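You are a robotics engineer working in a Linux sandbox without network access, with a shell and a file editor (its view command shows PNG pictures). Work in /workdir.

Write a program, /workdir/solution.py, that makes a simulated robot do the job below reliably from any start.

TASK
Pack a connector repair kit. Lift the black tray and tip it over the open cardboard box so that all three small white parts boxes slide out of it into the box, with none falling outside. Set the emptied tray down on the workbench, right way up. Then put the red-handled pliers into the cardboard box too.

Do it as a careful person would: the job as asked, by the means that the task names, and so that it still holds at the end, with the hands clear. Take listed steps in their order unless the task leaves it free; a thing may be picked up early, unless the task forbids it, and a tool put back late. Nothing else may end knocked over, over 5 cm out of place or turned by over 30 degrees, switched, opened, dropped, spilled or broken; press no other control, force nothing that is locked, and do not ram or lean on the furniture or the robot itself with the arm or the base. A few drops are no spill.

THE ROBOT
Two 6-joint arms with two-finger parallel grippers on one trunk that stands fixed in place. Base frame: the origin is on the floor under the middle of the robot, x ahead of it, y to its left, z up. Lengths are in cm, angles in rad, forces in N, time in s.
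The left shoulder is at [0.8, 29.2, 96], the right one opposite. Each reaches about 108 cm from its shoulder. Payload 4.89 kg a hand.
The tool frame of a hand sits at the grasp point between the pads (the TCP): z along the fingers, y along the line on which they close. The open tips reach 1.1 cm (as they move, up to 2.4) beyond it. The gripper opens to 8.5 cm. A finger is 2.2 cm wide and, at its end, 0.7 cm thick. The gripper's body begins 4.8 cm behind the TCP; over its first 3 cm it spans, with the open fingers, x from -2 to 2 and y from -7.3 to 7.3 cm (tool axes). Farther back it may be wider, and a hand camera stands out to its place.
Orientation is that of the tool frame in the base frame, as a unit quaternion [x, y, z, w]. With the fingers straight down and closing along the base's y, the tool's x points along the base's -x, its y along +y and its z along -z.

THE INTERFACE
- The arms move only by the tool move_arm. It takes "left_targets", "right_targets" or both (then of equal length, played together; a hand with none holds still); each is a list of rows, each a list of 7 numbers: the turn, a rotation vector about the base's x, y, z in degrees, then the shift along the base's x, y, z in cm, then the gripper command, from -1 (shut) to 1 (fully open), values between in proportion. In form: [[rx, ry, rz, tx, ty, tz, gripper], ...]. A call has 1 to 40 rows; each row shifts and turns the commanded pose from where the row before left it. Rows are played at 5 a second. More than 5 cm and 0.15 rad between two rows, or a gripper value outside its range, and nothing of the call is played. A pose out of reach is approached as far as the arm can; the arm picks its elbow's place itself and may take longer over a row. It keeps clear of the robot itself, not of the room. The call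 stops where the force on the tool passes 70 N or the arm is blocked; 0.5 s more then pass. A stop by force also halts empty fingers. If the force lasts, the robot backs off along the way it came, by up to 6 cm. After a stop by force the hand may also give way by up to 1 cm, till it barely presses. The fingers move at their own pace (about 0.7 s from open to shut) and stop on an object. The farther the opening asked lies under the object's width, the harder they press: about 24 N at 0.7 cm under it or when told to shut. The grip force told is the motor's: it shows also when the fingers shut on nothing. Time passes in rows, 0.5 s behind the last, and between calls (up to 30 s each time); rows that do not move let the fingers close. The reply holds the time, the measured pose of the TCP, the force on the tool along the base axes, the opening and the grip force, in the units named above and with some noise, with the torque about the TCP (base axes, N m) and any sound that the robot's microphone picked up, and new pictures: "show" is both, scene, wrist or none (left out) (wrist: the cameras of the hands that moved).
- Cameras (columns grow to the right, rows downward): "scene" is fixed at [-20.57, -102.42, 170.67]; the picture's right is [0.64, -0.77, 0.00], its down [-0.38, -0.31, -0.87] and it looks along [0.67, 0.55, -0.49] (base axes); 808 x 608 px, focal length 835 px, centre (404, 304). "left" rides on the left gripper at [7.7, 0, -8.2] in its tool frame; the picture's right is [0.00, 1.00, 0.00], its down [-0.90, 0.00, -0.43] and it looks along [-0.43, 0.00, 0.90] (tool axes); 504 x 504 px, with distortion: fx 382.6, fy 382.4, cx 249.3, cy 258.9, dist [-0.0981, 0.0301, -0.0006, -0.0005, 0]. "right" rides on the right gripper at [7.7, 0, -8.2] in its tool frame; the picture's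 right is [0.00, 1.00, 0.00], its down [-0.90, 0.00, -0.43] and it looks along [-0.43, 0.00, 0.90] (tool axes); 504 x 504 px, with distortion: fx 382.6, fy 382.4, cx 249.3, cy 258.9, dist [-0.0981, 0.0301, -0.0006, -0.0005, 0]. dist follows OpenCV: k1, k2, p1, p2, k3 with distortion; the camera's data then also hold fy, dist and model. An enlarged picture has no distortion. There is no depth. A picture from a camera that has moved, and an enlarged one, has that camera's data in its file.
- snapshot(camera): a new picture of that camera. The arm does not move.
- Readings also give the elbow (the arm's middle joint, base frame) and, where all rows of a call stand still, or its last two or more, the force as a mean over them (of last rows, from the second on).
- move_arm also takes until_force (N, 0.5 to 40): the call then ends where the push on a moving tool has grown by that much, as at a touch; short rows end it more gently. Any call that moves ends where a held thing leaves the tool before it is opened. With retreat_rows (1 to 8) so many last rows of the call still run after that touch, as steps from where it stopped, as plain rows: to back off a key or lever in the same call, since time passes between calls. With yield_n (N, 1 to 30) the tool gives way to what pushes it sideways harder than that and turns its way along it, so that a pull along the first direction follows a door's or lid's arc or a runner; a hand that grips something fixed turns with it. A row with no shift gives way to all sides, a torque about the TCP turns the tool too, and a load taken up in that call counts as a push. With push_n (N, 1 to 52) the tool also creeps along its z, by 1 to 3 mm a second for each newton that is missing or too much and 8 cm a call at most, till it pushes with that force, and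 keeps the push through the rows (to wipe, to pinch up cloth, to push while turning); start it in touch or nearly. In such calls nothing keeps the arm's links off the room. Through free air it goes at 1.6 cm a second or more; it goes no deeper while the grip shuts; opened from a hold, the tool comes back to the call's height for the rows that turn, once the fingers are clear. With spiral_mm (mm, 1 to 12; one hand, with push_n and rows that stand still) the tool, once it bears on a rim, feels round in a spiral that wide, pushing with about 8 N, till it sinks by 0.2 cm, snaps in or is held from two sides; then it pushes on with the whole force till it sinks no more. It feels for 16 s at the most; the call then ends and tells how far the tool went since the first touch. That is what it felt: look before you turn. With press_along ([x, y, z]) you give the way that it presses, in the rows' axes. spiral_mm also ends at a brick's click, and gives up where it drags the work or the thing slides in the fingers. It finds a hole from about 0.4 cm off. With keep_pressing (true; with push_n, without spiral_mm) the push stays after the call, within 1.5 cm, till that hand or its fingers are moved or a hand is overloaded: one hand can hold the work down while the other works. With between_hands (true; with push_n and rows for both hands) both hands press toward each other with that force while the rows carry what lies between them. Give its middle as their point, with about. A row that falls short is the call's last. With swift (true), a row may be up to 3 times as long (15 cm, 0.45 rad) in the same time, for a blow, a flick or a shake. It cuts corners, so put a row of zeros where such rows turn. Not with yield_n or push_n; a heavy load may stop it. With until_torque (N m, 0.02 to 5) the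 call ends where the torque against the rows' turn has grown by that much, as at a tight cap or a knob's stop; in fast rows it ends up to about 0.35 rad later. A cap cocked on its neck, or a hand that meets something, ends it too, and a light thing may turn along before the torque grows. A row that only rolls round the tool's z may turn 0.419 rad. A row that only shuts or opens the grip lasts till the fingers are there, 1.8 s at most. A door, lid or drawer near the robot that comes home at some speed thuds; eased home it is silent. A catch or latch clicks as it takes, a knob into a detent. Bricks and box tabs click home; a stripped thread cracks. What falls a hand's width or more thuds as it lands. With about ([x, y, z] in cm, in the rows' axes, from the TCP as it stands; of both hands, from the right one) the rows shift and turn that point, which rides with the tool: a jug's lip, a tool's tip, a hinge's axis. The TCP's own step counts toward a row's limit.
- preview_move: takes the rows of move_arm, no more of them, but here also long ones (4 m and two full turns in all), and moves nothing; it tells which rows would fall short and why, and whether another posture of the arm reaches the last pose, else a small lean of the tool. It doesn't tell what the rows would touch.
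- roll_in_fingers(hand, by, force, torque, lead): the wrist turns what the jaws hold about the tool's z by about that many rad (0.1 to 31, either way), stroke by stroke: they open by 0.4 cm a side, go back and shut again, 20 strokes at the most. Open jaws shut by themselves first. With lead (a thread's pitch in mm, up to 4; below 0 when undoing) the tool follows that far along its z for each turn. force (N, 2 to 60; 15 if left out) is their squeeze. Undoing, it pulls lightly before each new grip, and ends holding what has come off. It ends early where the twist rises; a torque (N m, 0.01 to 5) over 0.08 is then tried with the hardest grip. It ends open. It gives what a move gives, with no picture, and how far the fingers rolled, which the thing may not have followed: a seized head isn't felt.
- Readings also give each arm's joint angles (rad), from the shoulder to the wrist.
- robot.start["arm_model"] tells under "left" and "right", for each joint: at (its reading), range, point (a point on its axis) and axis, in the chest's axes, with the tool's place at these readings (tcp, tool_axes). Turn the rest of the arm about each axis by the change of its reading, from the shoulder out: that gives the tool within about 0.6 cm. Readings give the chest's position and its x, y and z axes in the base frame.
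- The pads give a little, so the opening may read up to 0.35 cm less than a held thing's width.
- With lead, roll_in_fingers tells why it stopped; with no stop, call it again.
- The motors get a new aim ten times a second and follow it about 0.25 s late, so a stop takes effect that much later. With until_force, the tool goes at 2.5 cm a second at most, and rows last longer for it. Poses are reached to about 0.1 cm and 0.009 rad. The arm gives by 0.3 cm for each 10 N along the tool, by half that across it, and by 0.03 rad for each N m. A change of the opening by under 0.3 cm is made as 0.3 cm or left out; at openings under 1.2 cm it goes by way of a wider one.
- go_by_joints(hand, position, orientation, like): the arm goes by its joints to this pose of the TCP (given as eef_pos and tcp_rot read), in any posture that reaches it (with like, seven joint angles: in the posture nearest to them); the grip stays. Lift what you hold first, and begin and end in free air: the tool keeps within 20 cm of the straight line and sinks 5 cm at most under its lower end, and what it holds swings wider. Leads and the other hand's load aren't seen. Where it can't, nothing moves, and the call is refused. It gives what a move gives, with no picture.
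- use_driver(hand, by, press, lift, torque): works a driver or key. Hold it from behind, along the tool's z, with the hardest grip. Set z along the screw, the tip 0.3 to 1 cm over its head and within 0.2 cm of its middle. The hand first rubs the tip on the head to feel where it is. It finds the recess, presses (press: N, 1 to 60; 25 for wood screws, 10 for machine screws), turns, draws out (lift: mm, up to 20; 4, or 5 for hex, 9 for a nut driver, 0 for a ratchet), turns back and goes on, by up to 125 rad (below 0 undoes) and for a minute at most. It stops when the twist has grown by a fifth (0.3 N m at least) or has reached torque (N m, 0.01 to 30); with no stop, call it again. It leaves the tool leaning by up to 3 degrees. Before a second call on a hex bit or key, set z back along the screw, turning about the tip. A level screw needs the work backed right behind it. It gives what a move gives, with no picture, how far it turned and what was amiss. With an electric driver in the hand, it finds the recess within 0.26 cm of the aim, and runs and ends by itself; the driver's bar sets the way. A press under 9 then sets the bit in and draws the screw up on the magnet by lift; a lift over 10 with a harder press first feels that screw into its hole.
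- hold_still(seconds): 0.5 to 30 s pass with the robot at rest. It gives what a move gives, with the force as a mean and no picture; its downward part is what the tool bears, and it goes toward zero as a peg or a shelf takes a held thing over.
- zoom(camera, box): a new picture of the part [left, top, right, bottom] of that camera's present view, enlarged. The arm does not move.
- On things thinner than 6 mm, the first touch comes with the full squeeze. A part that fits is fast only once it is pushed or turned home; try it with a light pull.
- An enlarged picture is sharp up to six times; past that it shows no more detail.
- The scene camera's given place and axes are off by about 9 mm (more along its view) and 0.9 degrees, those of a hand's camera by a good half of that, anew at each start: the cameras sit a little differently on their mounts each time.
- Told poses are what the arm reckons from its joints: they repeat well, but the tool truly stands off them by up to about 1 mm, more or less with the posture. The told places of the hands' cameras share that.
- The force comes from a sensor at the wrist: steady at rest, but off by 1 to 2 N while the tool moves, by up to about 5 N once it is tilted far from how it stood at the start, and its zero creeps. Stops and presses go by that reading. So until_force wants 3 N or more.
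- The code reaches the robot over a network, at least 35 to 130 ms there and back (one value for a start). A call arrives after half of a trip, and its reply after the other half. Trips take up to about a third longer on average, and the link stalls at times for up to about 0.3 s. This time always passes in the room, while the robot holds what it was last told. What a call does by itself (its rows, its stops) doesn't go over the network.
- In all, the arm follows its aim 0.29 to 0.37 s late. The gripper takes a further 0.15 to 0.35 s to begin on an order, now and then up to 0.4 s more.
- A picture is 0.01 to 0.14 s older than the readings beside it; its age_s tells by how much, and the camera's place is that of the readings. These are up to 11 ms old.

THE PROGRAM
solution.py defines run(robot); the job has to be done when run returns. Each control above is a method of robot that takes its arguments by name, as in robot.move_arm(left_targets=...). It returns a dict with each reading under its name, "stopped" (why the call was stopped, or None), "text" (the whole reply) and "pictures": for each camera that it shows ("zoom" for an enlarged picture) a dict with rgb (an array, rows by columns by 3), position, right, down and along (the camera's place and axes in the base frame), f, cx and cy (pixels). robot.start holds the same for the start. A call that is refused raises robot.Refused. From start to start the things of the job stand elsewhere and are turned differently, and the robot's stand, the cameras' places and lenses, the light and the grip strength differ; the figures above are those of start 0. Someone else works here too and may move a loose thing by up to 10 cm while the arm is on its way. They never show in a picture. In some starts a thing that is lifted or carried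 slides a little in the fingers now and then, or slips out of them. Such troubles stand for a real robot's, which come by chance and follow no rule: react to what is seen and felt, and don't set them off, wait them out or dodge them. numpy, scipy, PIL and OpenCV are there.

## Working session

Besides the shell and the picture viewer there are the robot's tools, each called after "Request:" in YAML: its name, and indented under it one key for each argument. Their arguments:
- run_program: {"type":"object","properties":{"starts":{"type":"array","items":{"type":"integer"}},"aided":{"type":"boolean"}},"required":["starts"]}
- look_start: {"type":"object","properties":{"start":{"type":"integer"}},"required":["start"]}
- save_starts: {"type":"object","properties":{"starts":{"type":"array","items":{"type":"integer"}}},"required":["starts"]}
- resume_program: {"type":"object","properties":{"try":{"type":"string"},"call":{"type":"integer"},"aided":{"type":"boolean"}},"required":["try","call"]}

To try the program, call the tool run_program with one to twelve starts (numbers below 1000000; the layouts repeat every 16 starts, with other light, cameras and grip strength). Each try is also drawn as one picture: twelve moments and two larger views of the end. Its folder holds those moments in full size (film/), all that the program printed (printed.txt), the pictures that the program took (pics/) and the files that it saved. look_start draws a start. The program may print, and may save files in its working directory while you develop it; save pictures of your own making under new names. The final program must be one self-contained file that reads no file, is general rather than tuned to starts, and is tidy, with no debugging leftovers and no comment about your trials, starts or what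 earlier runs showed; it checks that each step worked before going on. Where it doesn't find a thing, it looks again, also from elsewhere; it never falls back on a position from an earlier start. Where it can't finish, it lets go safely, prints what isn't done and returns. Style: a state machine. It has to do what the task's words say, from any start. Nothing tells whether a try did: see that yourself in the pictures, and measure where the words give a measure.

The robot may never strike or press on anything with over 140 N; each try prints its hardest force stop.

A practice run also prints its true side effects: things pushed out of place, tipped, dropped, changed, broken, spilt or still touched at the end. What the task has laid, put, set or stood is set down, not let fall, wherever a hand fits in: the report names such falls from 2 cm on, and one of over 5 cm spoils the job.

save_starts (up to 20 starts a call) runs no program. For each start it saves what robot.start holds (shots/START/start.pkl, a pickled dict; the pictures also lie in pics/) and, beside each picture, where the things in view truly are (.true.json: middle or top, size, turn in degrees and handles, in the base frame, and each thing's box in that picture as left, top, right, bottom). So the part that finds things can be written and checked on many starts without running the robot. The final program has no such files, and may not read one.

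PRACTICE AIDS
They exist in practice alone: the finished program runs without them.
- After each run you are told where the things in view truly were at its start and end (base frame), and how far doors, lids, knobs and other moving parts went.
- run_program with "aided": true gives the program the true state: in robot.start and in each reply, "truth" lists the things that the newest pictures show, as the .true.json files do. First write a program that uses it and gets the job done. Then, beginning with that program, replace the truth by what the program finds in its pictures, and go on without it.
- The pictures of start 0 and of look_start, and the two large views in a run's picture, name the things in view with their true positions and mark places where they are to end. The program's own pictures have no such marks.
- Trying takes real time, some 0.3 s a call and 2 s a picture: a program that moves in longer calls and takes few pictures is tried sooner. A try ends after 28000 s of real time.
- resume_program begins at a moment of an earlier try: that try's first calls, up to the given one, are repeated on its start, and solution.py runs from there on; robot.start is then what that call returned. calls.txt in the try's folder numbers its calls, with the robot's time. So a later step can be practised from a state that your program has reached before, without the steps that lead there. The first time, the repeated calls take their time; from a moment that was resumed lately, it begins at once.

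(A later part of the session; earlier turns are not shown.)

Request:
run_program:
  starts: [0]
  aided: true

```text
start 0: the program ran to its end; ended at 21 s after 19 calls; force stops 0; side effects: none; picture: runs/002_start0/film.png
truly, at the start (base frame, cm): black tray middle [77.0, 30.0, 76.5], turned -90.0 degrees; open cardboard box middle [78.7, -5.2, 83.0], turned -90.0 degrees; parts box middle [77.0, 36.5, 77.1], turned 0.0 degrees; parts box middle [77.0, 30.0, 77.1], turned 0.0 degrees; parts box middle [77.0, 23.5, 77.1], turned 0.0 degrees; workbench top [77.5, -27.0, 75.0], turned -90.0 degrees; pliers middle [82.4, -56.9, 75.8], turned -135.0 degrees
truly, at the end (base frame, cm): black tray middle [77.0, 30.0, 76.5], turned -90.0 degrees; open cardboard box middle [78.7, -5.2, 83.0], turned -90.0 degrees; parts box middle [77.0, 36.5, 77.1], turned 0.0 degrees; parts box middle [77.0, 30.0, 77.1], turned 0.0 degrees; parts box middle [77.0, 23.5, 77.1], turned 0.0 degrees; workbench top [77.5, -27.0, 75.0], turned -90.0 degrees; pliers middle [82.4, -56.9, 75.8], turned -135.0 degrees; epoxy syringe middle [96.0, -53.0, 79.4], turned -90.0 degrees; epoxy syringe middle [96.0, -49.4, 79.4], turned -90.0 degrees; loopback plug middle [95.3, -63.3, 78.0], turned -90.0 degrees; epoxy syringe middle [96.0, -45.8, 79.4], turned -90.0 degrees; loopback plug middle [94.7, -68.0, 78.0], turned -90.0 degrees; epoxy syringe middle [96.0, -42.2, 79.4], turned -90.0 degrees; syringe rack middle [96.0, -44.0, 76.5], turned -90.0 degrees; loopback plug middle [94.7, -72.7, 78.0], turned -90.0 degrees; epoxy syringe middle [96.0, -38.6, 79.4], turned -90.0 degrees
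truly, parts that move: ferrule polisher power switch turns from 0 (shut) to 48 (open) degrees: -0 at the start, -0 to -0 on the way, -0 at the end; ferrule polisher start button slides from 0 (shut) to 3 (open) mm: -0 at the start, -0 to -0 on the way, -0 at the end; temperature controller heat dial turns from 0 (shut) to 240 (open) degrees: 80 at the start, 80 to 80 on the way, 80 at the end; temperature controller heater switch turns from 0 (shut) to 48 (open) degrees: -0 at the start, -0 to -0 on the way, -0 at the end; water spray bottle trigger turns from 0 (shut) to 20 (open) degrees: -0 at the start, -0 to -0 on the way, -0 at the end
and would fall short: row 1 (row 1: joint 3 at its end (1 is at the shoulder); short by 16.0 cm and 0.0 rad; no clear posture reaches the last pose from here)', 'right hand would fall short': 'row 1 (row 1: joint 3 at its end (1 is at the shoulder); short by 16.0 cm and 0.0 rad; no clear posture reaches the last pose from here)', 'truth': [{'name': 'black tray', 'centre': [77.0, 30.0, 76.5], 'size': [22.5, 15.0, 3.0], 'yaw': -90.0, 'tilt': 0, 'foot_top_z': [75.0, 78.0]}, {'name': 'open cardboard box', 'centre': [78.7, -5.2, 83.0], 'size': [30.8, 26.7, 16.0], 'yaw': -90.0, 'tilt': 0, 'foot_top_z': [75.0, 91.0]}, {'name': 'parts box', 'centre': [77.0, 36.5, 77.1], 'size': [7.5, 5.5, 3.5], 'yaw': 0.0, 'tilt': 0, 'foot_top_z': [75.4, 78.9]}, {'name': 'parts box', 'centre': [77.0, 30.0, 77.1], 'size': [7.5, 5.5, 3.5], 'yaw': 0.0, 'tilt': 0, 'foot_top_z': [75.4, 78.9]}, {'name': 'parts box', 'centre': [77.0, 23.5, 77.1], 'size': [7.5, 5.5, 3.5], 'yaw': 0.0, 'tilt': 0, 'foot_top_z': [75.4, 78.9]}, {'name': 'workbench', 'top': [77.5, -27.0, 75.0], 'size': [150.0, 25.0], 'yaw': -90.0}, {'name': 'pliers', 'centre': [82.4, -56.9, 75.8], 'size':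 [17.3, 4.0, 1.6], 'yaw': -135.0, 'tilt': 1, 'foot_top_z': [74.8, 76.7], 'handles': [[85.8, -54.6, 75.7]]}, {'name': 'epoxy syringe', 'centre': [96.0, -53.0, 79.4], 'size': [2.2, 1.4, 7.9], 'yaw': -90.0, 'tilt': 0, 'foot_top_z': [75.5, 83.4]}, {'name': 'epoxy syringe', 'centre': [96.0, -49.4, 79.4], 'size': [2.2, 1.4, 7.9], 'yaw': -90.0, 'tilt': 0, 'foot_top_z': [75.5, 83.4]}, {'name': 'loopback plug', 'centre': [95.3, -63.3, 78.0], 'size': [2.3, 1.0, 5.0], 'yaw': -90.0, 'tilt': 7, 'foot_top_z': [75.4, 80.5]}, {'name': 'epoxy syringe', 'centre': [96.0, -45.8, 79.4], 'size': [2.2, 1.4, 7.9], 'yaw': -90.0, 'tilt': 0, 'foot_top_z': [75.5, 83.4]}, {'name': 'loopback plug', 'centre': [94.7, -68.0, 78.0], 'size': [2.3, 1.0, 5.0], 'yaw': -90.0, 'tilt': 7, 'foot_top_z': [75.4, 80.5]}, {'name': 'epoxy syringe', 'centre': [96.0, -42.2, 79.4], 'size': [2.2, 1.4, 7.9], 'yaw': -90.0, 'tilt': 0, 'foot_top_z': [75.5, 83.4]}, {'name': 'syringe rack', 'centre': [96.0, -44.0, 76.5], 'size': [22.0, 6.0, 3.0], 'yaw': -90.0, 'tilt': 0, 'foot_top_z': [75.0, 78.0]}, {'name': 'loopback plug', 'centre': [94.7, -72.7, 78.0], 'size': [2.3, 1.0, 5.0], 'yaw': -90.0, 'tilt': 7, 'foot_top_z': [75.4, 80.5]}, {'name': 'epoxy syringe', 'centre': [96.0, -38.6, 79.4], 'size': [2.2, 1.4, 7.9], 'yaw': -90.0, 'tilt': 0, 'foot_top_z': [75.5, 83.4]}], 'pictures': {}}
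```

```bash
cd /workdir/runs/002_start0; ls -R . | head -70; cut -c1-900 printed.txt | head -70; cat calls.txt | cut -c1-200
```

```text
.:
calls.txt
film
film.png
pics
printed.txt
shots.pkl
solution.py

./film:
00_0s.png
01_0s.png
02_7s.png
03_7s.png
04_7s.png
05_13s.png
06_13s.png
07_19s.png
08_19s.png
09_19s.png
10_21s.png
11_21s.png

./pics:
000_left.json
000_left.png
000_right.json
000_right.png
000_scene.json
000_scene.png
002_left.json
002_left.png
003_zoom.json
003_zoom.png
005_left.json
005_left.png
008_left.json
008_left.png
012_left.json
012_left.png
014_left.json
014_left.png
016_left.json
016_left.png
019_right.json
019_right.png
021_right.json
021_right.png
t: 2.9
left_eef_pos: [69.96, 30.06, 100.0]
left_tcp_rot: [0.001, 1.0, -0.001, -0.001]
left_wrist_force: [0.2, -0.1, -0.1]
left_wrist_torque: [-0.01, 0.02, 0.01]
left_gripper_width: 8.52
left_grasp_force: 0.1
left_joint angles: [-0.023, 0.389, 0.0, 1.47, 1.857, 1.569, -0.024]
left_elbow: [22.09, 41.7, 135.3]
right_eef_pos: [40.45, -24.65, 127.35]
right_tcp_rot: [0.0, 1.0, 0.0, 0.001]
right_wrist_force: [0.0, -0.7, 0.0]
right_wrist_torque: [0.09, 0.0, 0.0]
right_gripper_width: 8.52
right_grasp_force: 0.1
right_joint angles: [0.112, -0.246, 0.0, 1.442, 1.197, 1.571, 0.112]
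right_elbow: [-4.28, -42.51, 137.21]
left joints allow a turn about the tool's z of: [2.967, -2.967]
chest position: [0.01, 0.0, 96.0]
chest axes: [[1.0, 0.0, 0.0], [0.0, 1.0, 0.0], [0.0, 0.0, 1.0]]
dict_keys(['stopped', 'text', 't', 'left_eef_pos', 'left_tcp_rot', 'left_wrist_force', 'left_wrist_torque', 'left_gripper_width', 'left_grasp_force', 'left_joint angles', 'left_elbow', 'right_eef_pos', 'right_tcp_rot', 'right_wrist_force', 'right_wrist_torque', 'right_gripper_width', 'right_grasp_force', 'right_joint angles', 'right_elbow', "left joints allow a turn about the tool's z of", 'chest position', 'chest axes', 'truth', 'pictures'])
taken
1.97 times; it has an f, cx and cy of its own
{'position': array([ 62.34,  30.07, 108.24]), 'right': array([ 1.4e-03,  1.0e+00, -8.0e-04]), 'down': array([ 0.9027, -0.001 ,  0.4302]), 'along': array([ 0.4302, -0.0012, -0.9027]), 'f': 754.2, 'cx': 240.0, 'cy': 259.7, 'age_s': 0.019, 'rgb': (504, 504, 3)}
{'stopped': None, 'text': 'right hand would fall short: row 1 (row 1: joint 3 at its end (1 is at the shoulder); short by 16.0 cm and 0.0 rad; no clear posture reaches the last pose from here)', 'right hand would fall short': 'row 1 (row 1: joint 3 at its end (1 is at the shoulder); short by 16.0 cm and 0.0 rad; no clear posture reaches the last pose from here)', 'truth': [{'name': 'black tray', 'centre': [77.0, 30.0, 76.5], 'size': [22.5, 15.0, 3.0], 'yaw': -90.0, 'tilt': 0, 'foot_top_z': [75.0, 78.0]}, {'name': 'open cardboard box', 'centre': [78.7, -5.2, 83.0], 'size': [30.8, 26.7, 16.0], 'yaw': -90.0, 'tilt': 0, 'foot_top_z': [75.0, 91.0]}, {'name': 'parts box', 'centre': [77.0, 36.5, 77.1], 'size': [7.5, 5.5, 3.5], 'yaw': 0.0, 'tilt': 0, 'foot_top_z': [75.4, 78.9]}, {'name': 'parts box', 'centre': [77.0, 30.0, 77.1], 'size': [7.5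, 5.5, 3.5], 'yaw': 0.0, 'tilt': 0, 'foot_top_z': [75.
1 2.9 s move_arm
2 3.0 s snapshot
3 3.0 s zoom
4 4.7 s move_arm
5 4.7 s snapshot
6 7.4 s move_arm
7 7.5 s snapshot
8 10.1 s move_arm
9 13.1 s move_arm
10 13.2 s snapshot
11 14.6 s move_arm
12 14.7 s snapshot
13 15.5 s move_arm
14 15.6 s snapshot
15 19.1 s move_arm
16 19.1 s snapshot
17 21.0 s move_arm
18 21.0 s snapshot
19 21.1 s preview_move
```

```bash
cd /workdir; cat > dev/mont.py <<'EOF'
import sys
from PIL import Image, ImageDraw
def mont(files, out, cols=3, w=None, label=True):
    ims=[Image.open(f).convert('RGB') for f in files]
    if w: ims=[i.resize((w,int(i.height*w/i.width)),Image.LANCZOS) for i in ims]
    W=max(i.width for i in ims);H=max(i.height for i in ims)
    rows=(len(ims)+cols-1)//cols
    o=Image.new('RGB',(W*cols,H*rows))
    for k,i in enumerate(ims):
        if label: ImageDraw.Draw(i).text((3,3),'/'.join(files[k].split('/')[-3:]),fill=(255,255,0))
        o.paste(i,((k%cols)*W,(k//cols)*H))
    o.save(out)
if __name__=='__main__':
    mont(sys.argv[4:],sys.argv[1],int(sys.argv[2]),int(sys.argv[3]) or None)
EOF
P=runs/002_start0/pics; python3 dev/mont.py /tmp/m.png 3 0 $P/002_left.png $P/003_zoom.png $P/005_left.png $P/008_left.png $P/012_left.png $P/014_left.png $P/016_left.png $P/019_right.png $P/021_right.png
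```

```text
(no output)
```

View /tmp/m.png

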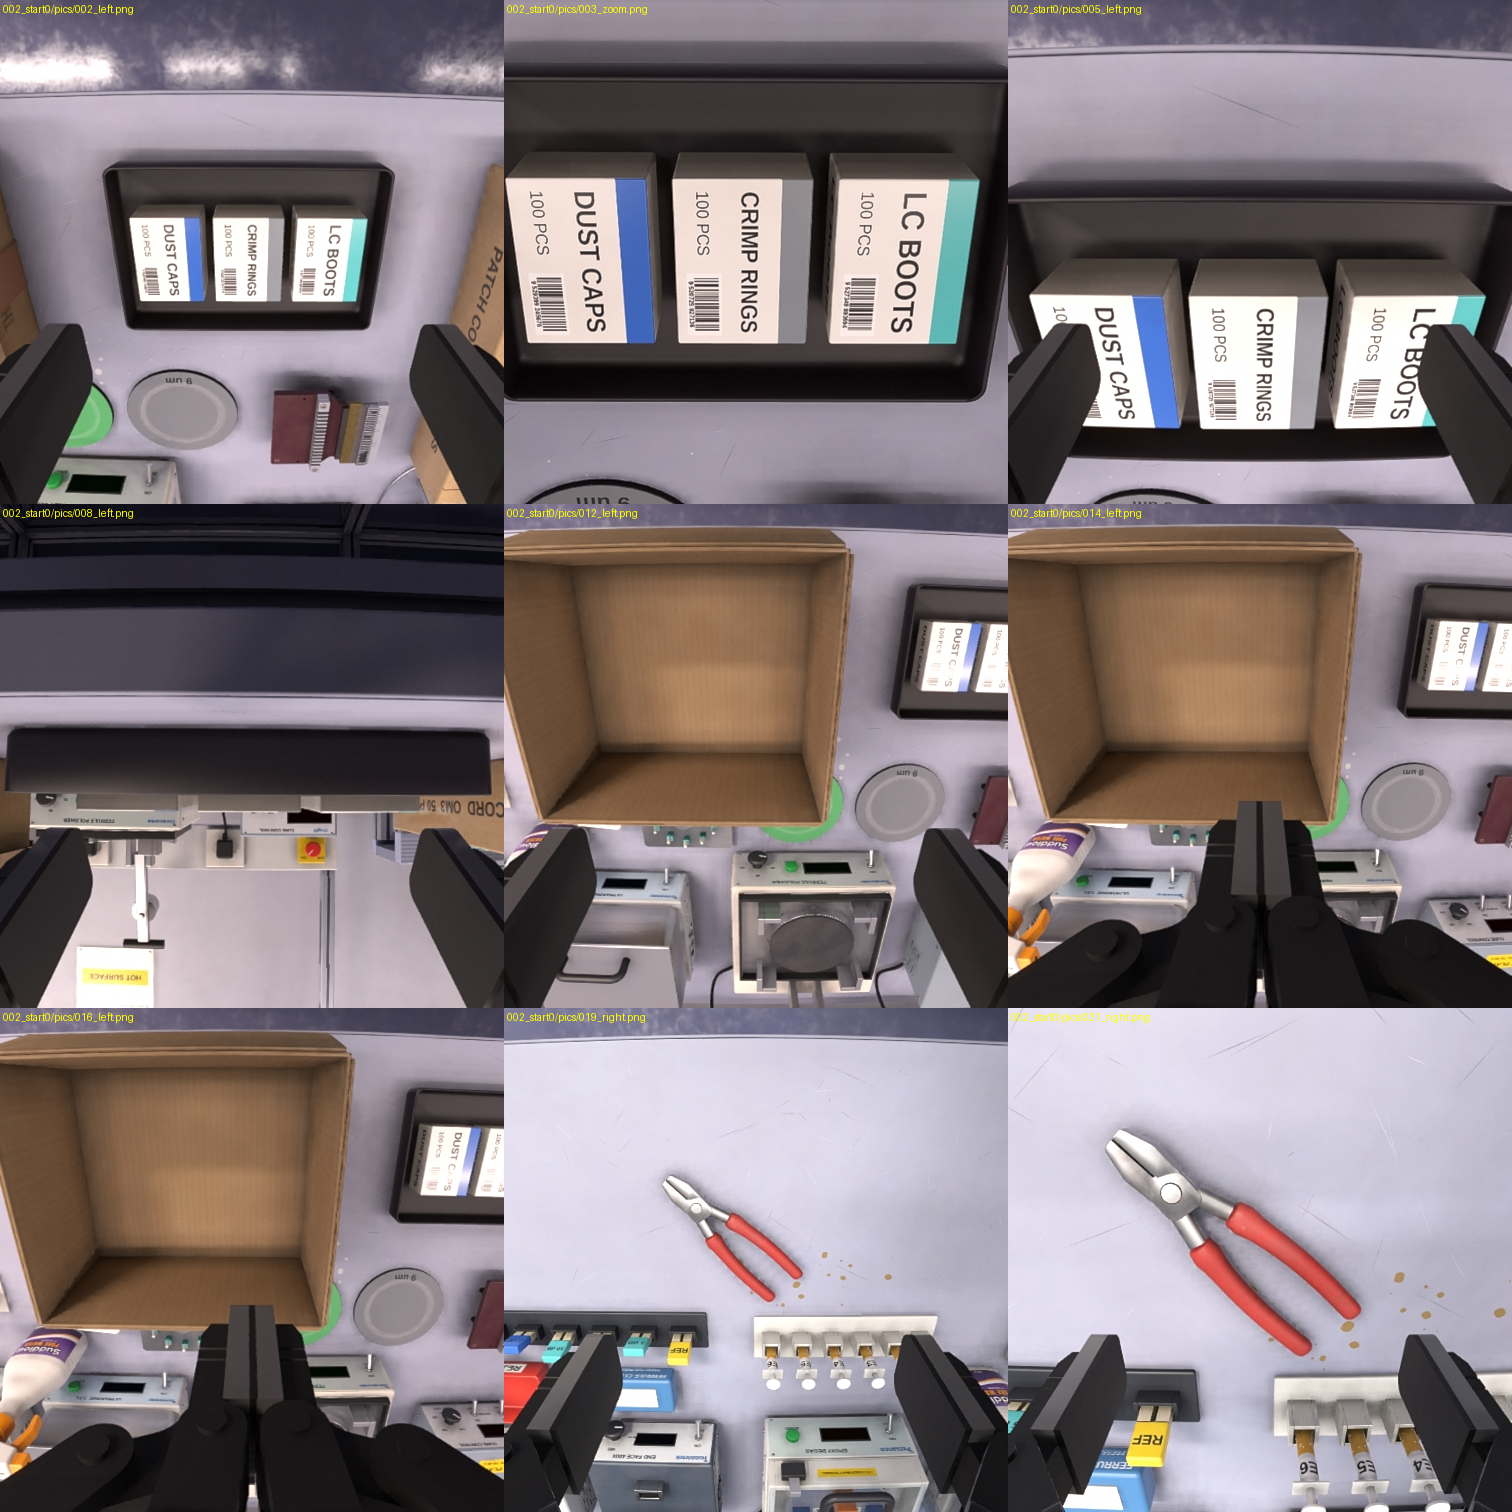

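```bash
cd /workdir; cat > dev/lib.py <<'EOF'
import numpy as np, cv2, pickle, json
from scipy.spatial.transform import Rotation as Rot
def project(pic, P):
    P=np.asarray(P,float); d=P-pic['position']
    z=d@pic['along']; x=(d@pic['right'])/z; y=(d@pic['down'])/z
    if 'dist' in pic:
        k1,k2,p1,p2,k3=pic['dist']; r2=x*x+y*y; s=1+k1*r2+k2*r2*r2+k3*r2**3
        x,y=x*s+2*p1*x*y+p2*(r2+2*x*x), y*s+p1*(r2+2*y*y)+2*p2*x*y
    return np.stack([pic['f']*x+pic['cx'],pic.get('fy',pic['f'])*y+pic['cy']],-1)
def ortho(pic,z,x0,x1,y0,y1,res):
    xs=np.arange(x0,x1,res); ys=np.arange(y0,y1,res)
    X,Y=np.meshgrid(xs,ys,indexing='ij')
    uv=project(pic,np.stack([X,Y,np.full_like(X,z)],-1)).astype(np.float32)
    return cv2.remap(pic['rgb'],uv[...,0],uv[...,1],cv2.INTER_LINEAR)
def grid(im,x0,y0,res,step=5):
    im=im.copy()
    for x in np.arange(np.ceil(x0/step)*step,x0+im.shape[0]*res,step):
        r=int((x-x0)/res); im[r,::4]=(255,255,0); cv2.putText(im,f'{x:g}',(2,r),0,0.4,(255,255,0))
    for y in np.arange(np.ceil(y0/step)*step,y0+im.shape[1]*res,step):
        c=int((y-y0)/res); im[::4,c]=(255,255,0); cv2.putText(im,f'{y:g}',(c,12),0,0.4,(255,255,0))
    return im
def loadpic(base):
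    from PIL import Image
    p={k:(np.array(v) if isinstance(v,list) else v) for k,v in json.load(open(base+'.json')).items()}
    p['rgb']=np.array(Image.open(base+'.png').convert('RGB')); return p
def save(path,im): cv2.imwrite(path,np.ascontiguousarray(im[...,::-1]))
EOF
cd dev; python3 -c "
from lib import *
S=pickle.load(open('../runs/002_start0/shots.pkl','rb'))
print(S['box2']['position'],S['box3']['position'],S['box3']['along'])
a=grid(ortho(S['box1'],91,62,96,-23,13,0.05),62,-23,0.05)
b=grid(ortho(S['box1'],75.4,62,96,-23,13,0.05),62,-23,0.05)
c=grid(ortho(S['tray1'],78,66,88,12,48,0.05),66,12,0.05)
c=(255*(c/255.)**0.5).astype(np.uint8)
d=grid(ortho(S['pl2'],76.2,73,95,-75,-39,0.05),73,-75,0.05)
save('/tmp/m.png',np.vstack([np.hstack([a,b]),np.hstack([c,d])]))
"
```

```text
[ 68.78   1.52 122.13] [ 68.72   1.46 122.07] [ 0.4327 -0.0026 -0.9015]
```

View /tmp/m.png

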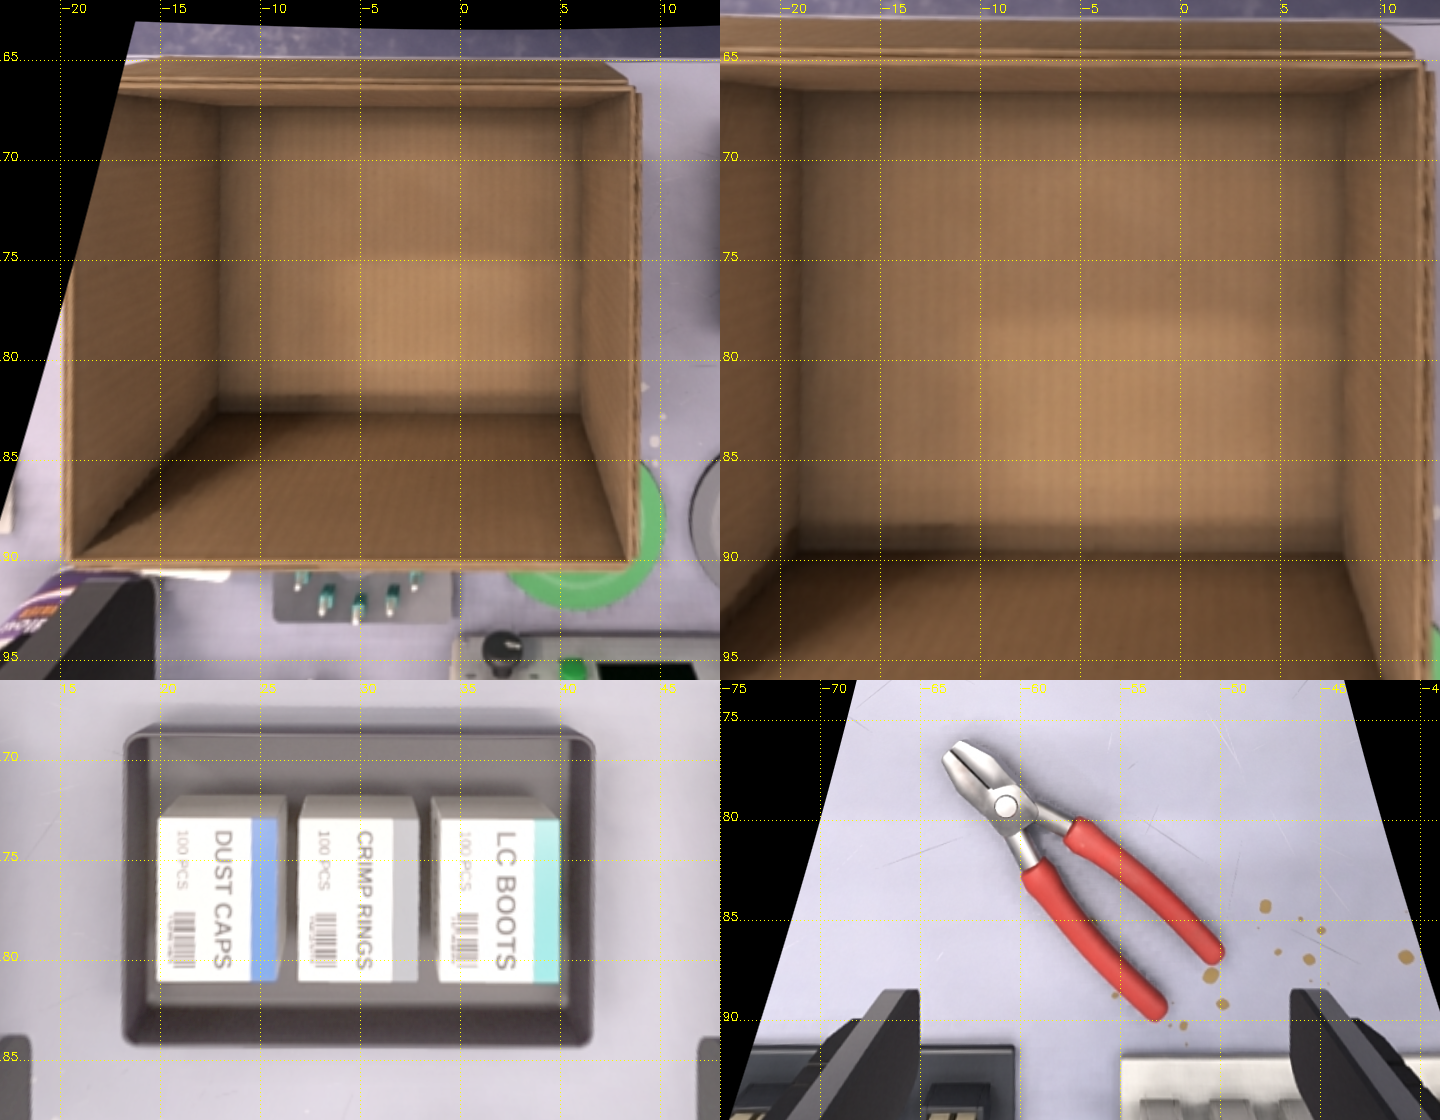

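```bash
cd /workdir; cat > dev/head.py <<'EOF'
import numpy as np, pickle
from scipy.spatial.transform import Rotation as Rot
DOWN = np.array([[-1,0,0],[0,1,0],[0,0,-1.]])
rx = lambda a: Rot.from_euler('x', a, degrees=True).as_matrix()
ry = lambda a: Rot.from_euler('y', a, degrees=True).as_matrix()
rz = lambda a: Rot.from_euler('z', a, degrees=True).as_matrix()
class B:
    def __init__(s, robot): s.r=robot; s.st=dict(robot.start); s.g={'left':1,'right':1}
    def pose(s,h): return np.array(s.st[h+'_eef_pos']), Rot.from_quat(s.st[h+'_tcp_rot']).as_matrix()
    def go(s, hand, p=None, R=None, g=None, v=4, w=0.12, **kw):
        p0,R0 = s.pose(hand)
        if p is None: p=p0
        if R is None: R=R0
        if g is not None: s.g[hand]=g
        g=s.g[hand]
        rv = Rot.from_matrix(R@R0.T).as_rotvec(); d = np.array(p)-p0
        n = int(min(39,max(1, np.ceil(np.linalg.norm(d)/v), np.ceil(np.linalg.norm(rv)/w))))
        r = s.r.move_arm(**{hand+'_targets': [[*np.degrees(rv/n), *(d/n), g]]*n+[[0]*6+[g]]},**kw)
        s.st.update(r); s.show(hand,r); return r
    def grip(s,hand,g):
        s.g[hand]=g
        r=s.r.move_arm(**{hand+'_targets':[[0]*6+[g]]*3}); s.st.update(r); s.show(hand,r)
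    def hold(s,hand,t=1):
        r=s.r.hold_still(seconds=t); s.st.update(r); s.show(hand,r)
    def show(s,h,r):
        print(r['t'],r['stopped'],*[r[h+k] for k in ['_eef_pos','_wrist_force','_wrist_torque','_gripper_width','_grasp_force','_joint angles']],[ (k,v) for k,v in r.items() if k not in s.r.start and 'allow' not in k])
    def truth(s,cam='scene'):
        r=s.r.snapshot(camera=cam)
        for t in r.get('truth',[]):
            if t['name'] in('black tray','parts box','pliers','open cardboard box'): print('    ',t['name'],t['centre'],t['yaw'],t['tilt'],t['foot_top_z'])
        return r
EOF
cp dev/head.py solution.py; cat >> solution.py <<'EOF'
def run(robot):
    b=B(robot); T=[t for t in robot.start['truth'] if t['name']=='black tray'][0]; c=np.array(T['centre'])
    R=rz(90)@DOWN
    x=c[0]-7.4
    b.go('left',[x,c[1],95],R,g=-0.4)
    b.go('left',[x,c[1],81],R)
    b.hold('left')
    b.go('left',[x,c[1],75],R,v=0.5,until_force=4)
    b.go('left',b.pose('left')[0]+[0,0,0.5],R)
    b.truth('left')
    b.grip('left',-1)
    b.hold('left')
    b.truth('left'); b.truth()
    b.go('left',b.pose('left')[0]+[0,0,6],R,v=1)
    b.hold('left'); b.truth(); b.truth('left')
    b.hold('left',3); b.truth()
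    b.go('left',b.pose('left')[0]+[0,0,18],R,v=3)
    b.hold('left'); b.truth()
    b.go('left',b.pose('left')[0]+[0,0,-20],R,v=3)
    b.hold('left'); b.truth()
    b.go('left',b.pose('left')[0]+[0,0,-5],R,v=0.5,until_force=4)
    b.hold('left'); b.truth()
    b.grip('left',-0.4)
    b.go('left',b.pose('left')[0]+[0,0,18],R,v=3); b.truth()
EOF
```

```text
(no output)
```

Request:
run_program:
  starts: [3]
  aided: true

```text
start 3: the program ran to its end; ended at 36 s after 28 calls; force stops 0; side effects: none; picture: runs/003_start3/film.png
truly, at the start (base frame, cm): black tray middle [77.0, 30.0, 76.5], turned -90.0 degrees; open cardboard box middle [78.7, -5.2, 83.0], turned -90.0 degrees; parts box middle [77.0, 36.5, 77.1], turned 0.0 degrees; parts box middle [77.0, 30.0, 77.1], turned 0.0 degrees; parts box middle [77.0, 23.5, 77.1], turned 0.0 degrees; workbench top [77.5, -27.0, 75.0], turned -90.0 degrees; pliers middle [68.0, -52.0, 75.8], turned 114.0 degrees
truly, at the end (base frame, cm): black tray middle [77.0, 30.1, 76.5], turned -90.0 degrees; open cardboard box middle [78.7, -5.2, 83.0], turned -90.0 degrees; parts box middle [77.0, 36.6, 77.1], turned 0.0 degrees; parts box middle [77.0, 30.1, 77.1], turned 0.0 degrees; parts box middle [77.0, 23.6, 77.1], turned 0.0 degrees; workbench top [77.5, -27.0, 75.0], turned -90.0 degrees; pliers middle [68.0, -52.0, 75.8], turned 114.0 degrees; lapping pad middle [98.0, 22.5, 75.2], turned -90.0 degrees; lapping pad middle [98.0, 8.0, 75.2], turned -70.0 degrees
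truly, parts that move: ferrule polisher power switch turns from 0 (shut) to 48 (open) degrees: -0 at the start, -0 to -0 on the way, -0 at the end
0, 30.0, 101.0] 0.0 1 [99.2, 102.9]
     parts box [77.0, 23.5, 101.1] 0.0 1 [99.3, 103.0]
     pliers [68.0, -52.0, 75.8] 114.0 1 [74.8, 76.7]
27.0 None [69.6, 30.04, 82.24] [0.3, -0.2, -2.7] [0.07, 0.23, -0.01] 0.28 26.3 [-0.021, 0.578, 0.0, 1.689, 2.269, 1.576, 1.548] []
28.5 None [69.59, 30.04, 82.26] [0.2, -0.4, -2.6] [0.09, 0.22, 0.0] 0.28 26.3 [-0.021, 0.578, 0.0, 1.689, 2.269, 1.576, 1.548] [('left_mean force', [0.15, -0.3, -2.59]), ('right_mean force', [-0.51, -0.64, -0.4])]
     black tray [77.0, 30.0, 80.3] -90.0 1 [78.7, 82.0]
     open cardboard box [78.7, -5.2, 83.0] -90.0 0 [75.0, 91.0]
     parts box [77.0, 36.5, 81.0] 0.0 1 [79.2, 82.8]
     parts box [77.0, 30.0, 81.0] 0.0 1 [79.2, 82.8]
     parts box [77.0, 23.5, 81.0] 0.0 1 [79.2, 82.8]
     pliers [68.0, -52.0, 75.8] 114.0 1 [74.8, 76.7]
31.2 stopped in row 10 (left hand): the force on the tool changed by as much as was asked; the commanded pose now lies on the row's line, as far along as the tool got [69.63, 30.05, 78.37] [-0.1, -0.1, -2.6] [0.03, 0.1, 0.03] 0.28 26.0 [-0.021, 0.641, 0.0, 1.709, 2.351, 1.578, 1.553] [('stopped in row 10 (left hand)', "the force on the tool changed by as much as was asked; the commanded pose now lies on the row's line, as far along as the tool got")]
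32.7 None [69.62, 30.03, 78.38] [0.1, -0.4, -2.2] [0.16, 0.04, -0.02] 0.28 26.5 [-0.021, 0.641, 0.0, 1.707, 2.351, 1.578, 1.553] [('left_mean force', [0.25, -0.43, -2.18]), ('right_mean force', [0.29, -0.84, -0.52])]
     black tray [77.0, 30.1, 76.5] -90.0 0 [75.0, 78.0]
     open cardboard box [78.7, -5.2, 83.0] -90.0 0 [75.0, 91.0]
     parts box [77.0, 36.6, 77.2] 0.0 0 [75.4, 78.9]
     parts box [77.0, 30.1, 77.2] 0.0 0 [75.4, 78.9]
     parts box [77.0, 23.6, 77.2] 0.0 0 [75.4, 78.9]
     pliers [68.0, -52.0, 75.8] 114.0 1 [74.8, 76.7]
34.4 None [69.62, 30.04, 78.38] [-0.1, -0.1, -0.5] [-0.01, -0.03, 0.0] 2.6 0.1 [-0.021, 0.641, 0.0, 1.707, 2.351, 1.578, 1.553] [('left_mean force', [0.07, 0.1, -0.75]), ('right_mean force', [0.25, -0.8, -0.53])]
36.4 None [69.57, 30.03, 96.37] [-0.4, -0.2, 0.1] [0.03, -0.07, -0.01] 2.6 0.0 [-0.024, 0.408, 0.0, 1.539, 1.944, 1.566, 1.55] []
     black tray [77.0, 30.1, 76.5] -90.0 0 [75.0, 78.0]
     open cardboard box [78.7, -5.2, 83.0] -90.0 0 [75.0, 91.0]
     parts box [77.0, 36.6, 77.1] 0.0 0 [75.4, 78.9]
     parts box [77.0, 30.1, 77.1] 0.0 0 [75.4, 78.9]
     parts box [77.0, 23.6, 77.1] 0.0 0 [75.4, 78.9]
     pliers [68.0, -52.0, 75.8] 114.0 1 [74.8, 76.7]
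```

```bash
cd /workdir/runs; d=$(ls -d * | tail -1); echo $d; cat $d/printed.txt | grep -v -e pliers -e cardboard
```

```text
003_start3
3.7 None [69.52, 30.06, 94.87] [0.3, 0.4, -0.8] [-0.05, 0.04, 0.0] 2.52 0.0 [-0.024, 0.419, 0.0, 1.564, 1.983, 1.567, 1.546] []
5.3 None [69.62, 30.0, 81.03] [-0.1, 0.1, -0.2] [0.0, -0.02, -0.01] 2.52 0.1 [-0.019, 0.597, 0.0, 1.698, 2.299, 1.578, 1.55] []
6.8 None [69.62, 30.0, 81.06] [0.0, 0.1, -0.5] [-0.01, -0.01, -0.01] 2.52 0.1 [-0.019, 0.597, 0.0, 1.698, 2.299, 1.578, 1.55] [('left_mean force', [-0.06, -0.06, -0.35]), ('right_mean force', [-0.16, -1.03, -0.33])]
9.2 stopped in row 9 (left hand): the force on the tool changed by as much as was asked; the commanded pose now lies on the row's line, as far along as the tool got [69.61, 29.99, 77.8] [-0.2, -0.1, 1.3] [0.02, -0.1, -0.02] 2.56 0.1 [-0.023, 0.651, 0.0, 1.707, 2.354, 1.567, 1.555] [('stopped in row 9 (left hand)', "the force on the tool changed by as much as was asked; the commanded pose now lies on the row's line, as far along as the tool got")]
10.2 None [69.61, 29.96, 78.32] [-0.1, 0.2, -0.7] [0.0, -0.04, 0.0] 2.52 0.0 [-0.019, 0.641, 0.0, 1.71, 2.354, 1.578, 1.55] []
     black tray [77.0, 30.0, 76.5] -90.0 0 [75.0, 78.0]
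     parts box [77.0, 36.5, 77.1] 0.0 0 [75.4, 78.9]
     parts box [77.0, 30.0, 77.1] 0.0 0 [75.4, 78.9]
     parts box [77.0, 23.5, 77.1] 0.0 0 [75.4, 78.9]
12.1 None [69.61, 29.96, 78.33] [-0.3, 0.1, -0.7] [0.05, 0.01, 0.06] 0.28 26.2 [-0.019, 0.641, 0.0, 1.709, 2.353, 1.578, 1.55] [('left_mean force', [-0.23, 0.06, -0.57]), ('right_mean force', [-0.24, -0.48, -0.65])]
13.6 None [69.61, 29.96, 78.33] [-0.5, -0.2, -0.4] [0.29, 0.0, 0.05] 0.28 26.2 [-0.019, 0.641, 0.0, 1.709, 2.353, 1.578, 1.55] [('left_mean force', [-0.3, -0.03, -0.56]), ('right_mean force', [-0.22, -0.49, -0.68])]
     black tray [77.0, 30.0, 76.5] -90.0 0 [75.0, 78.0]
     parts box [77.0, 36.5, 77.1] 0.0 0 [75.4, 78.9]
     parts box [77.0, 30.0, 77.1] 0.0 0 [75.4, 78.9]
     parts box [77.0, 23.5, 77.1] 0.0 0 [75.4, 78.9]
     black tray [77.0, 30.0, 76.5] -90.0 0 [75.0, 78.0]
     parts box [77.0, 36.5, 77.1] 0.0 0 [75.4, 78.9]
     parts box [77.0, 30.0, 77.1] 0.0 0 [75.4, 78.9]
     parts box [77.0, 23.5, 77.1] 0.0 0 [75.4, 78.9]
15.9 None [69.58, 30.0, 84.3] [-0.1, -0.1, -3.2] [-0.02, 0.15, -0.03] 0.28 25.9 [-0.023, 0.55, 0.0, 1.67, 2.215, 1.567, 1.546] []
17.4 None [69.58, 30.03, 84.34] [0.1, -0.6, -3.5] [0.11, 0.19, -0.01] 0.28 26.3 [-0.024, 0.546, 0.0, 1.676, 2.224, 1.566, 1.545] [('left_mean force', [0.02, -0.5, -3.2]), ('right_mean force', [-0.21, -0.5, -0.72])]
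     black tray [76.9, 30.0, 82.4] -90.0 1 [80.7, 84.1]
     parts box [77.0, 36.5, 83.0] 0.0 1 [81.2, 84.8]
     parts box [77.0, 30.0, 83.1] 0.0 1 [81.2, 84.9]
     parts box [77.0, 23.5, 83.1] 0.0 1 [81.3, 85.0]
     black tray [76.9, 30.0, 82.4] -90.0 1 [80.7, 84.1]
     parts box [77.0, 36.5, 83.0] 0.0 1 [81.2, 84.8]
     parts box [77.0, 30.0, 83.1] 0.0 1 [81.2, 84.9]
     parts box [77.0, 23.5, 83.1] 0.0 1 [81.3, 85.0]
21.1 None [69.58, 30.03, 84.34] [-0.1, -0.4, -3.2] [0.09, 0.16, -0.01] 0.28 27.0 [-0.024, 0.546, 0.0, 1.676, 2.224, 1.566, 1.545] [('left_mean force', [0.06, -0.57, -3.18]), ('right_mean force', [-0.24, -0.49, -0.73])]
     black tray [76.9, 30.0, 82.4] -90.0 1 [80.7, 84.1]
     parts box [77.0, 36.5, 83.0] 0.0 1 [81.2, 84.8]
     parts box [77.0, 30.0, 83.1] 0.0 1 [81.2, 84.9]
     parts box [77.0, 23.5, 83.1] 0.0 1 [81.3, 85.0]
23.2 None [69.57, 30.06, 102.33] [0.2, -0.1, -3.0] [0.03, 0.21, 0.0] 0.28 27.1 [-0.024, 0.363, 0.0, 1.443, 1.808, 1.566, 1.545] []
24.7 None [69.58, 30.06, 102.31] [0.0, -0.4, -2.9] [0.08, 0.19, 0.0] 0.28 26.8 [-0.024, 0.363, 0.0, 1.443, 1.808, 1.566, 1.545] [('left_mean force', [0.03, -0.1, -3.02]), ('right_mean force', [-1.03, -1.16, -0.37])]
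     black tray [76.9, 30.0, 100.4] -90.0 1 [98.7, 102.1]
     parts box [77.0, 36.5, 101.0] 0.0 1 [99.1, 102.8]
     parts box [77.0, 30.0, 101.0] 0.0 1 [99.2, 102.9]
     parts box [77.0, 23.5, 101.1] 0.0 1 [99.3, 103.0]
27.0 None [69.6, 30.04, 82.24] [0.3, -0.2, -2.7] [0.07, 0.23, -0.01] 0.28 26.3 [-0.021, 0.578, 0.0, 1.689, 2.269, 1.576, 1.548] []
28.5 None [69.59, 30.04, 82.26] [0.2, -0.4, -2.6] [0.09, 0.22, 0.0] 0.28 26.3 [-0.021, 0.578, 0.0, 1.689, 2.269, 1.576, 1.548] [('left_mean force', [0.15, -0.3, -2.59]), ('right_mean force', [-0.51, -0.64, -0.4])]
     black tray [77.0, 30.0, 80.3] -90.0 1 [78.7, 82.0]
     parts box [77.0, 36.5, 81.0] 0.0 1 [79.2, 82.8]
     parts box [77.0, 30.0, 81.0] 0.0 1 [79.2, 82.8]
     parts box [77.0, 23.5, 81.0] 0.0 1 [79.2, 82.8]
31.2 stopped in row 10 (left hand): the force on the tool changed by as much as was asked; the commanded pose now lies on the row's line, as far along as the tool got [69.63, 30.05, 78.37] [-0.1, -0.1, -2.6] [0.03, 0.1, 0.03] 0.28 26.0 [-0.021, 0.641, 0.0, 1.709, 2.351, 1.578, 1.553] [('stopped in row 10 (left hand)', "the force on the tool changed by as much as was asked; the commanded pose now lies on the row's line, as far along as the tool got")]
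32.7 None [69.62, 30.03, 78.38] [0.1, -0.4, -2.2] [0.16, 0.04, -0.02] 0.28 26.5 [-0.021, 0.641, 0.0, 1.707, 2.351, 1.578, 1.553] [('left_mean force', [0.25, -0.43, -2.18]), ('right_mean force', [0.29, -0.84, -0.52])]
     black tray [77.0, 30.1, 76.5] -90.0 0 [75.0, 78.0]
     parts box [77.0, 36.6, 77.2] 0.0 0 [75.4, 78.9]
     parts box [77.0, 30.1, 77.2] 0.0 0 [75.4, 78.9]
     parts box [77.0, 23.6, 77.2] 0.0 0 [75.4, 78.9]
34.4 None [69.62, 30.04, 78.38] [-0.1, -0.1, -0.5] [-0.01, -0.03, 0.0] 2.6 0.1 [-0.021, 0.641, 0.0, 1.707, 2.351, 1.578, 1.553] [('left_mean force', [0.07, 0.1, -0.75]), ('right_mean force', [0.25, -0.8, -0.53])]
36.4 None [69.57, 30.03, 96.37] [-0.4, -0.2, 0.1] [0.03, -0.07, -0.01] 2.6 0.0 [-0.024, 0.408, 0.0, 1.539, 1.944, 1.566, 1.55] []
     black tray [77.0, 30.1, 76.5] -90.0 0 [75.0, 78.0]
     parts box [77.0, 36.6, 77.1] 0.0 0 [75.4, 78.9]
     parts box [77.0, 30.1, 77.1] 0.0 0 [75.4, 78.9]
     parts box [77.0, 23.6, 77.1] 0.0 0 [75.4, 78.9]
```

```bash
cd /workdir/dev; cat > kin.py <<'EOF'
import numpy as np, pickle
from scipy.spatial.transform import Rotation as Rot
from scipy.optimize import least_squares
DOWN = np.array([[-1,0,0],[0,1,0],[0,0,-1.]])
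rx = lambda a: Rot.from_euler('x', a, degrees=True).as_matrix()
ry = lambda a: Rot.from_euler('y', a, degrees=True).as_matrix()
rz = lambda a: Rot.from_euler('z', a, degrees=True).as_matrix()
AM=pickle.load(open('/workdir/shots/0/start.pkl','rb'))['arm_model']
IDX=[0,1,3,4,5,6]
class Arm:
    def __init__(s,h):
        m=AM[h]; s.at=np.array(m['at'])[IDX]; s.pt=np.array(m['point'])[IDX]+[0,0,96]; s.ax=np.array(m['axis'])[IDX]
        s.ax/=np.linalg.norm(s.ax,axis=1)[:,None]
        s.tcp=np.array(m['tcp'])+[0,0,96]; s.R=Rot.from_matrix(np.array(m['tool_axes']).T).as_matrix(); s.rng=np.array(m['range'])[IDX]
    def fk(s,q):
        R=np.eye(3); t=np.zeros(3); P=[];A=[]
        for i in range(6):
            P.append(R@s.pt[i]+t); A.append(R@s.ax[i])
            Q=Rot.from_rotvec(s.ax[i]*(q[i]-s.at[i])).as_matrix()
            t=R@(s.pt[i]-Q@s.pt[i])+t; R=R@Q
        return R@s.tcp+t,R@s.R,np.array(P),np.array(A)
    def ik(s,p,R,q):
        q=np.array(q,float)
        for it in range(100):
            p0,R0,P,A=s.fk(q)
            e=np.r_[p-p0,20*Rot.from_matrix(R@R0.T).as_rotvec()]
            if np.linalg.norm(e)<1e-2: break
            J=np.vstack([np.cross(A,p0-P).T,20*A.T])
            dq=J.T@np.linalg.solve(J@J.T+1.0*np.eye(6),e)
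            q=np.clip(q+dq*min(1,0.3/np.abs(dq).max()),s.rng[:,0],s.rng[:,1])
        return q,np.linalg.norm(e)
    def spheres(s,q):
        p,R,P,A=s.fk(q); out=[]
        def cap(n,a,b,r):
            for t in np.linspace(0,1,max(2,int(np.linalg.norm(b-a)/1.5))): out.append((n,a+t*(b-a),r))
        cap('fore',P[2],P[3],4.2)
        d=(P[4]-P[3]); d/=np.linalg.norm(d); cap('w1',P[3]-2.5*d,P[4],4.2)
        d=(P[5]-P[4]); d/=np.linalg.norm(d); cap('w2',P[4]-2.5*d,P[5],4.2)
        z=R[:,2]; cap('w3',P[5]-2.5*z,p-11*z,4.5)
        cap('grip',p-8*z-1.5*R[:,1],p-8*z+1.5*R[:,1],3.2)
        cap('fing',p-5*z-2.5*R[:,1],p-5*z+2.5*R[:,1],2)
        cap('cam',p-9*z,p-9*z+7.7*R[:,0],3)
        return out
def boxdist(c,lo,hi): return np.linalg.norm(np.maximum(0,np.maximum(lo-c,c-hi)))
def clearance(sp,bc):
    best=(99,'')
    x,y=bc
    obs=[('table',[x-13.4,-200,70],[200,200,75]),('near',[x-13.6,y-14,75],[x-11.6,y+14,91]),('far',[x+11.6,y-14,75],[x+13.4,y+14,91]),('l',[x-12,y+13.6,75],[x+12,y+15.5,91]),('r',[x-12,y-15.5,75],[x+12,y-13.6,91])]
    for n,c,r in sp:
        for m,lo,hi in obs:
            d=boxdist(c,np.array(lo),np.array(hi))-r
            if d<best[0]: best=(d,n+'/'+m)
    return best
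EOF
cat > e1.py <<'EOF'
from kin import *
L=Arm('left')
for bc in [(78.5,-5),(73.5,0),(83.5,-10)]:
  for psi in [-20,0,20]:
    for lean in [-30,0,30]:
      res=[]
      for lipdx in [2,5]:
        th=112
        for lipz in np.arange(84,110,1.):
            Rt=rz(psi)@ry(-th)
            R=Rt@rx(-lean)@rz(90)@DOWN
            lip=np.array([bc[0]+lipdx,bc[1],lipz]); p=lip-Rt@np.array([-14.7,0,0])
            q,e=L.ik(p,R,[0.4,0.3,1.9,4.0,1.57,1.5])
            d,n=clearance(L.spheres(q),bc)
            if d>2.5: break
        res.append((lipdx,lipz,n,round(e,2),np.round(q,2).tolist()))
      print(bc,psi,lean,res[0][:4],res[1])
EOF
python3 e1.py | sed 's/np.float64//g'
```

```text
(78.5, -5) -20 -30 (2, (101.0), 'w1/near', (0.0)) (5, (101.0), 'w1/near', (0.01), [0.59, 1.12, 0.89, 4.04, 2.32, 1.45])
(78.5, -5) -20 0 (2, (102.0), 'w1/near', (0.0)) (5, (103.0), 'w2/near', (0.0), [0.42, 0.93, 1.27, 4.16, 1.64, 1.54])
(78.5, -5) -20 30 (2, (102.0), 'w2/l', (0.0)) (5, (102.0), 'w2/l', (0.01), [0.23, 0.95, 1.23, 4.16, 0.93, 1.63])
(78.5, -5) 0 -30 (2, (109.0), 'fore/near', (12.48)) (5, (109.0), 'w1/near', (18.83), [0.67, 1.6, 0.03, 3.54, 2.65, 1.12])
(78.5, -5) 0 0 (2, (103.0), 'w1/near', (0.01)) (5, (103.0), 'w1/near', (0.0), [0.56, 1.05, 1.02, 4.08, 2.09, 1.34])
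(78.5, -5) 0 30 (2, (100.0), 'w1/near', (0.0)) (5, (103.0), 'w2/near', (0.0), [0.37, 0.9, 1.3, 4.11, 1.4, 1.43])
(78.5, -5) 20 -30 (2, (109.0), 'w1/table', (45.2)) (5, (109.0), 'w3/near', (48.11), [0.7, 1.89, 0.03, 3.63, 2.85, 0.58])
(78.5, -5) 20 0 (2, (101.0), 'w1/near', (0.01)) (5, (103.0), 'w2/near', (0.0), [0.66, 1.42, 0.21, 3.86, 2.47, 1.04])
(78.5, -5) 20 30 (2, (102.0), 'w1/near', (0.0)) (5, (102.0), 'fore/near', (0.0), [0.52, 0.99, 1.14, 4.05, 1.87, 1.27])
(73.5, 0) -20 -30 (2, (101.0), 'w1/near', (0.0)) (5, (101.0), 'w1/near', (0.0), [0.57, 0.95, 1.24, 4.22, 2.3, 1.46])
(73.5, 0) -20 0 (2, (101.0), 'w1/near', (0.0)) (5, (103.0), 'w2/near', (0.0), [0.37, 0.8, 1.54, 4.3, 1.59, 1.56])
(73.5, 0) -20 30 (2, (101.0), 'w2/l', (0.0)) (5, (102.0), 'w2/l', (0.01), [0.16, 0.82, 1.48, 4.31, 0.87, 1.66])
(73.5, 0) 0 -30 (2, (99.0), 'w1/near', (0.0)) (5, (100.0), 'w2/r', (0.0), [0.66, 1.24, 0.61, 4.21, 2.66, 1.05])
(73.5, 0) 0 0 (2, (103.0), 'w1/near', (0.0)) (5, (103.0), 'w1/near', (0.0), [0.54, 0.89, 1.34, 4.24, 2.06, 1.35])
(73.5, 0) 0 30 (2, (100.0), 'w1/near', (0.01)) (5, (103.0), 'w2/near', (0.01), [0.32, 0.77, 1.57, 4.25, 1.35, 1.45])
(73.5, 0) 20 -30 (2, (109.0), 'fore/near', (31.32)) (5, (109.0), 'w3/near', (34.79), [0.69, 1.76, 0.03, 3.88, 2.82, 0.46])
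(73.5, 0) 20 0 (2, (102.0), 'w1/near', (0.0)) (5, (103.0), 'w2/near', (0.0), [0.65, 1.1, 0.88, 4.19, 2.46, 1.05])
(73.5, 0) 20 30 (2, (102.0), 'w1/near', (0.0)) (5, (102.0), 'fore/near', (0.0), [0.49, 0.85, 1.44, 4.2, 1.84, 1.28])
(83.5, -10) -20 -30 (2, (101.0), 'w1/near', (0.0)) (5, (101.0), 'w1/near', (0.0), [0.61, 1.42, 0.27, 3.72, 2.33, 1.44])
(83.5, -10) -20 0 (2, (102.0), 'w1/near', (0.0)) (5, (103.0), 'w2/near', (0.0), [0.46, 1.09, 0.93, 3.98, 1.67, 1.53])
(83.5, -10) -20 30 (2, (102.0), 'w2/l', (0.0)) (5, (102.0), 'w2/l', (0.0), [0.28, 1.1, 0.9, 3.98, 0.98, 1.6])
(83.5, -10) 0 -30 (2, (109.0), 'w3/near', (33.5)) (5, (109.0), 'w3/near', (37.72), [0.68, 1.77, 0.03, 3.32, 2.65, 1.17])
(83.5, -10) 0 0 (2, (103.0), 'w1/near', (0.0)) (5, (103.0), 'w1/near', (0.0), [0.58, 1.27, 0.56, 3.85, 2.11, 1.33])
(83.5, -10) 0 30 (2, (100.0), 'w1/near', (0.01)) (5, (103.0), 'w2/near', (0.0), [0.41, 1.06, 0.98, 3.94, 1.44, 1.42])
(83.5, -10) 20 -30 (2, (109.0), 'fing/table', (56.22)) (5, (109.0), 'grip/table', (58.12), [0.72, 1.95, 0.03, 3.15, 2.97, 0.93])
(83.5, -10) 20 0 (2, (109.0), 'w1/near', (24.48)) (5, (109.0), 'w1/near', (29.99), [0.66, 1.7, 0.03, 3.37, 2.45, 1.09])
(83.5, -10) 20 30 (2, (102.0), 'w1/near', (0.0)) (5, (102.0), 'w1/near', (0.0), [0.55, 1.18, 0.76, 3.85, 1.89, 1.26])
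```

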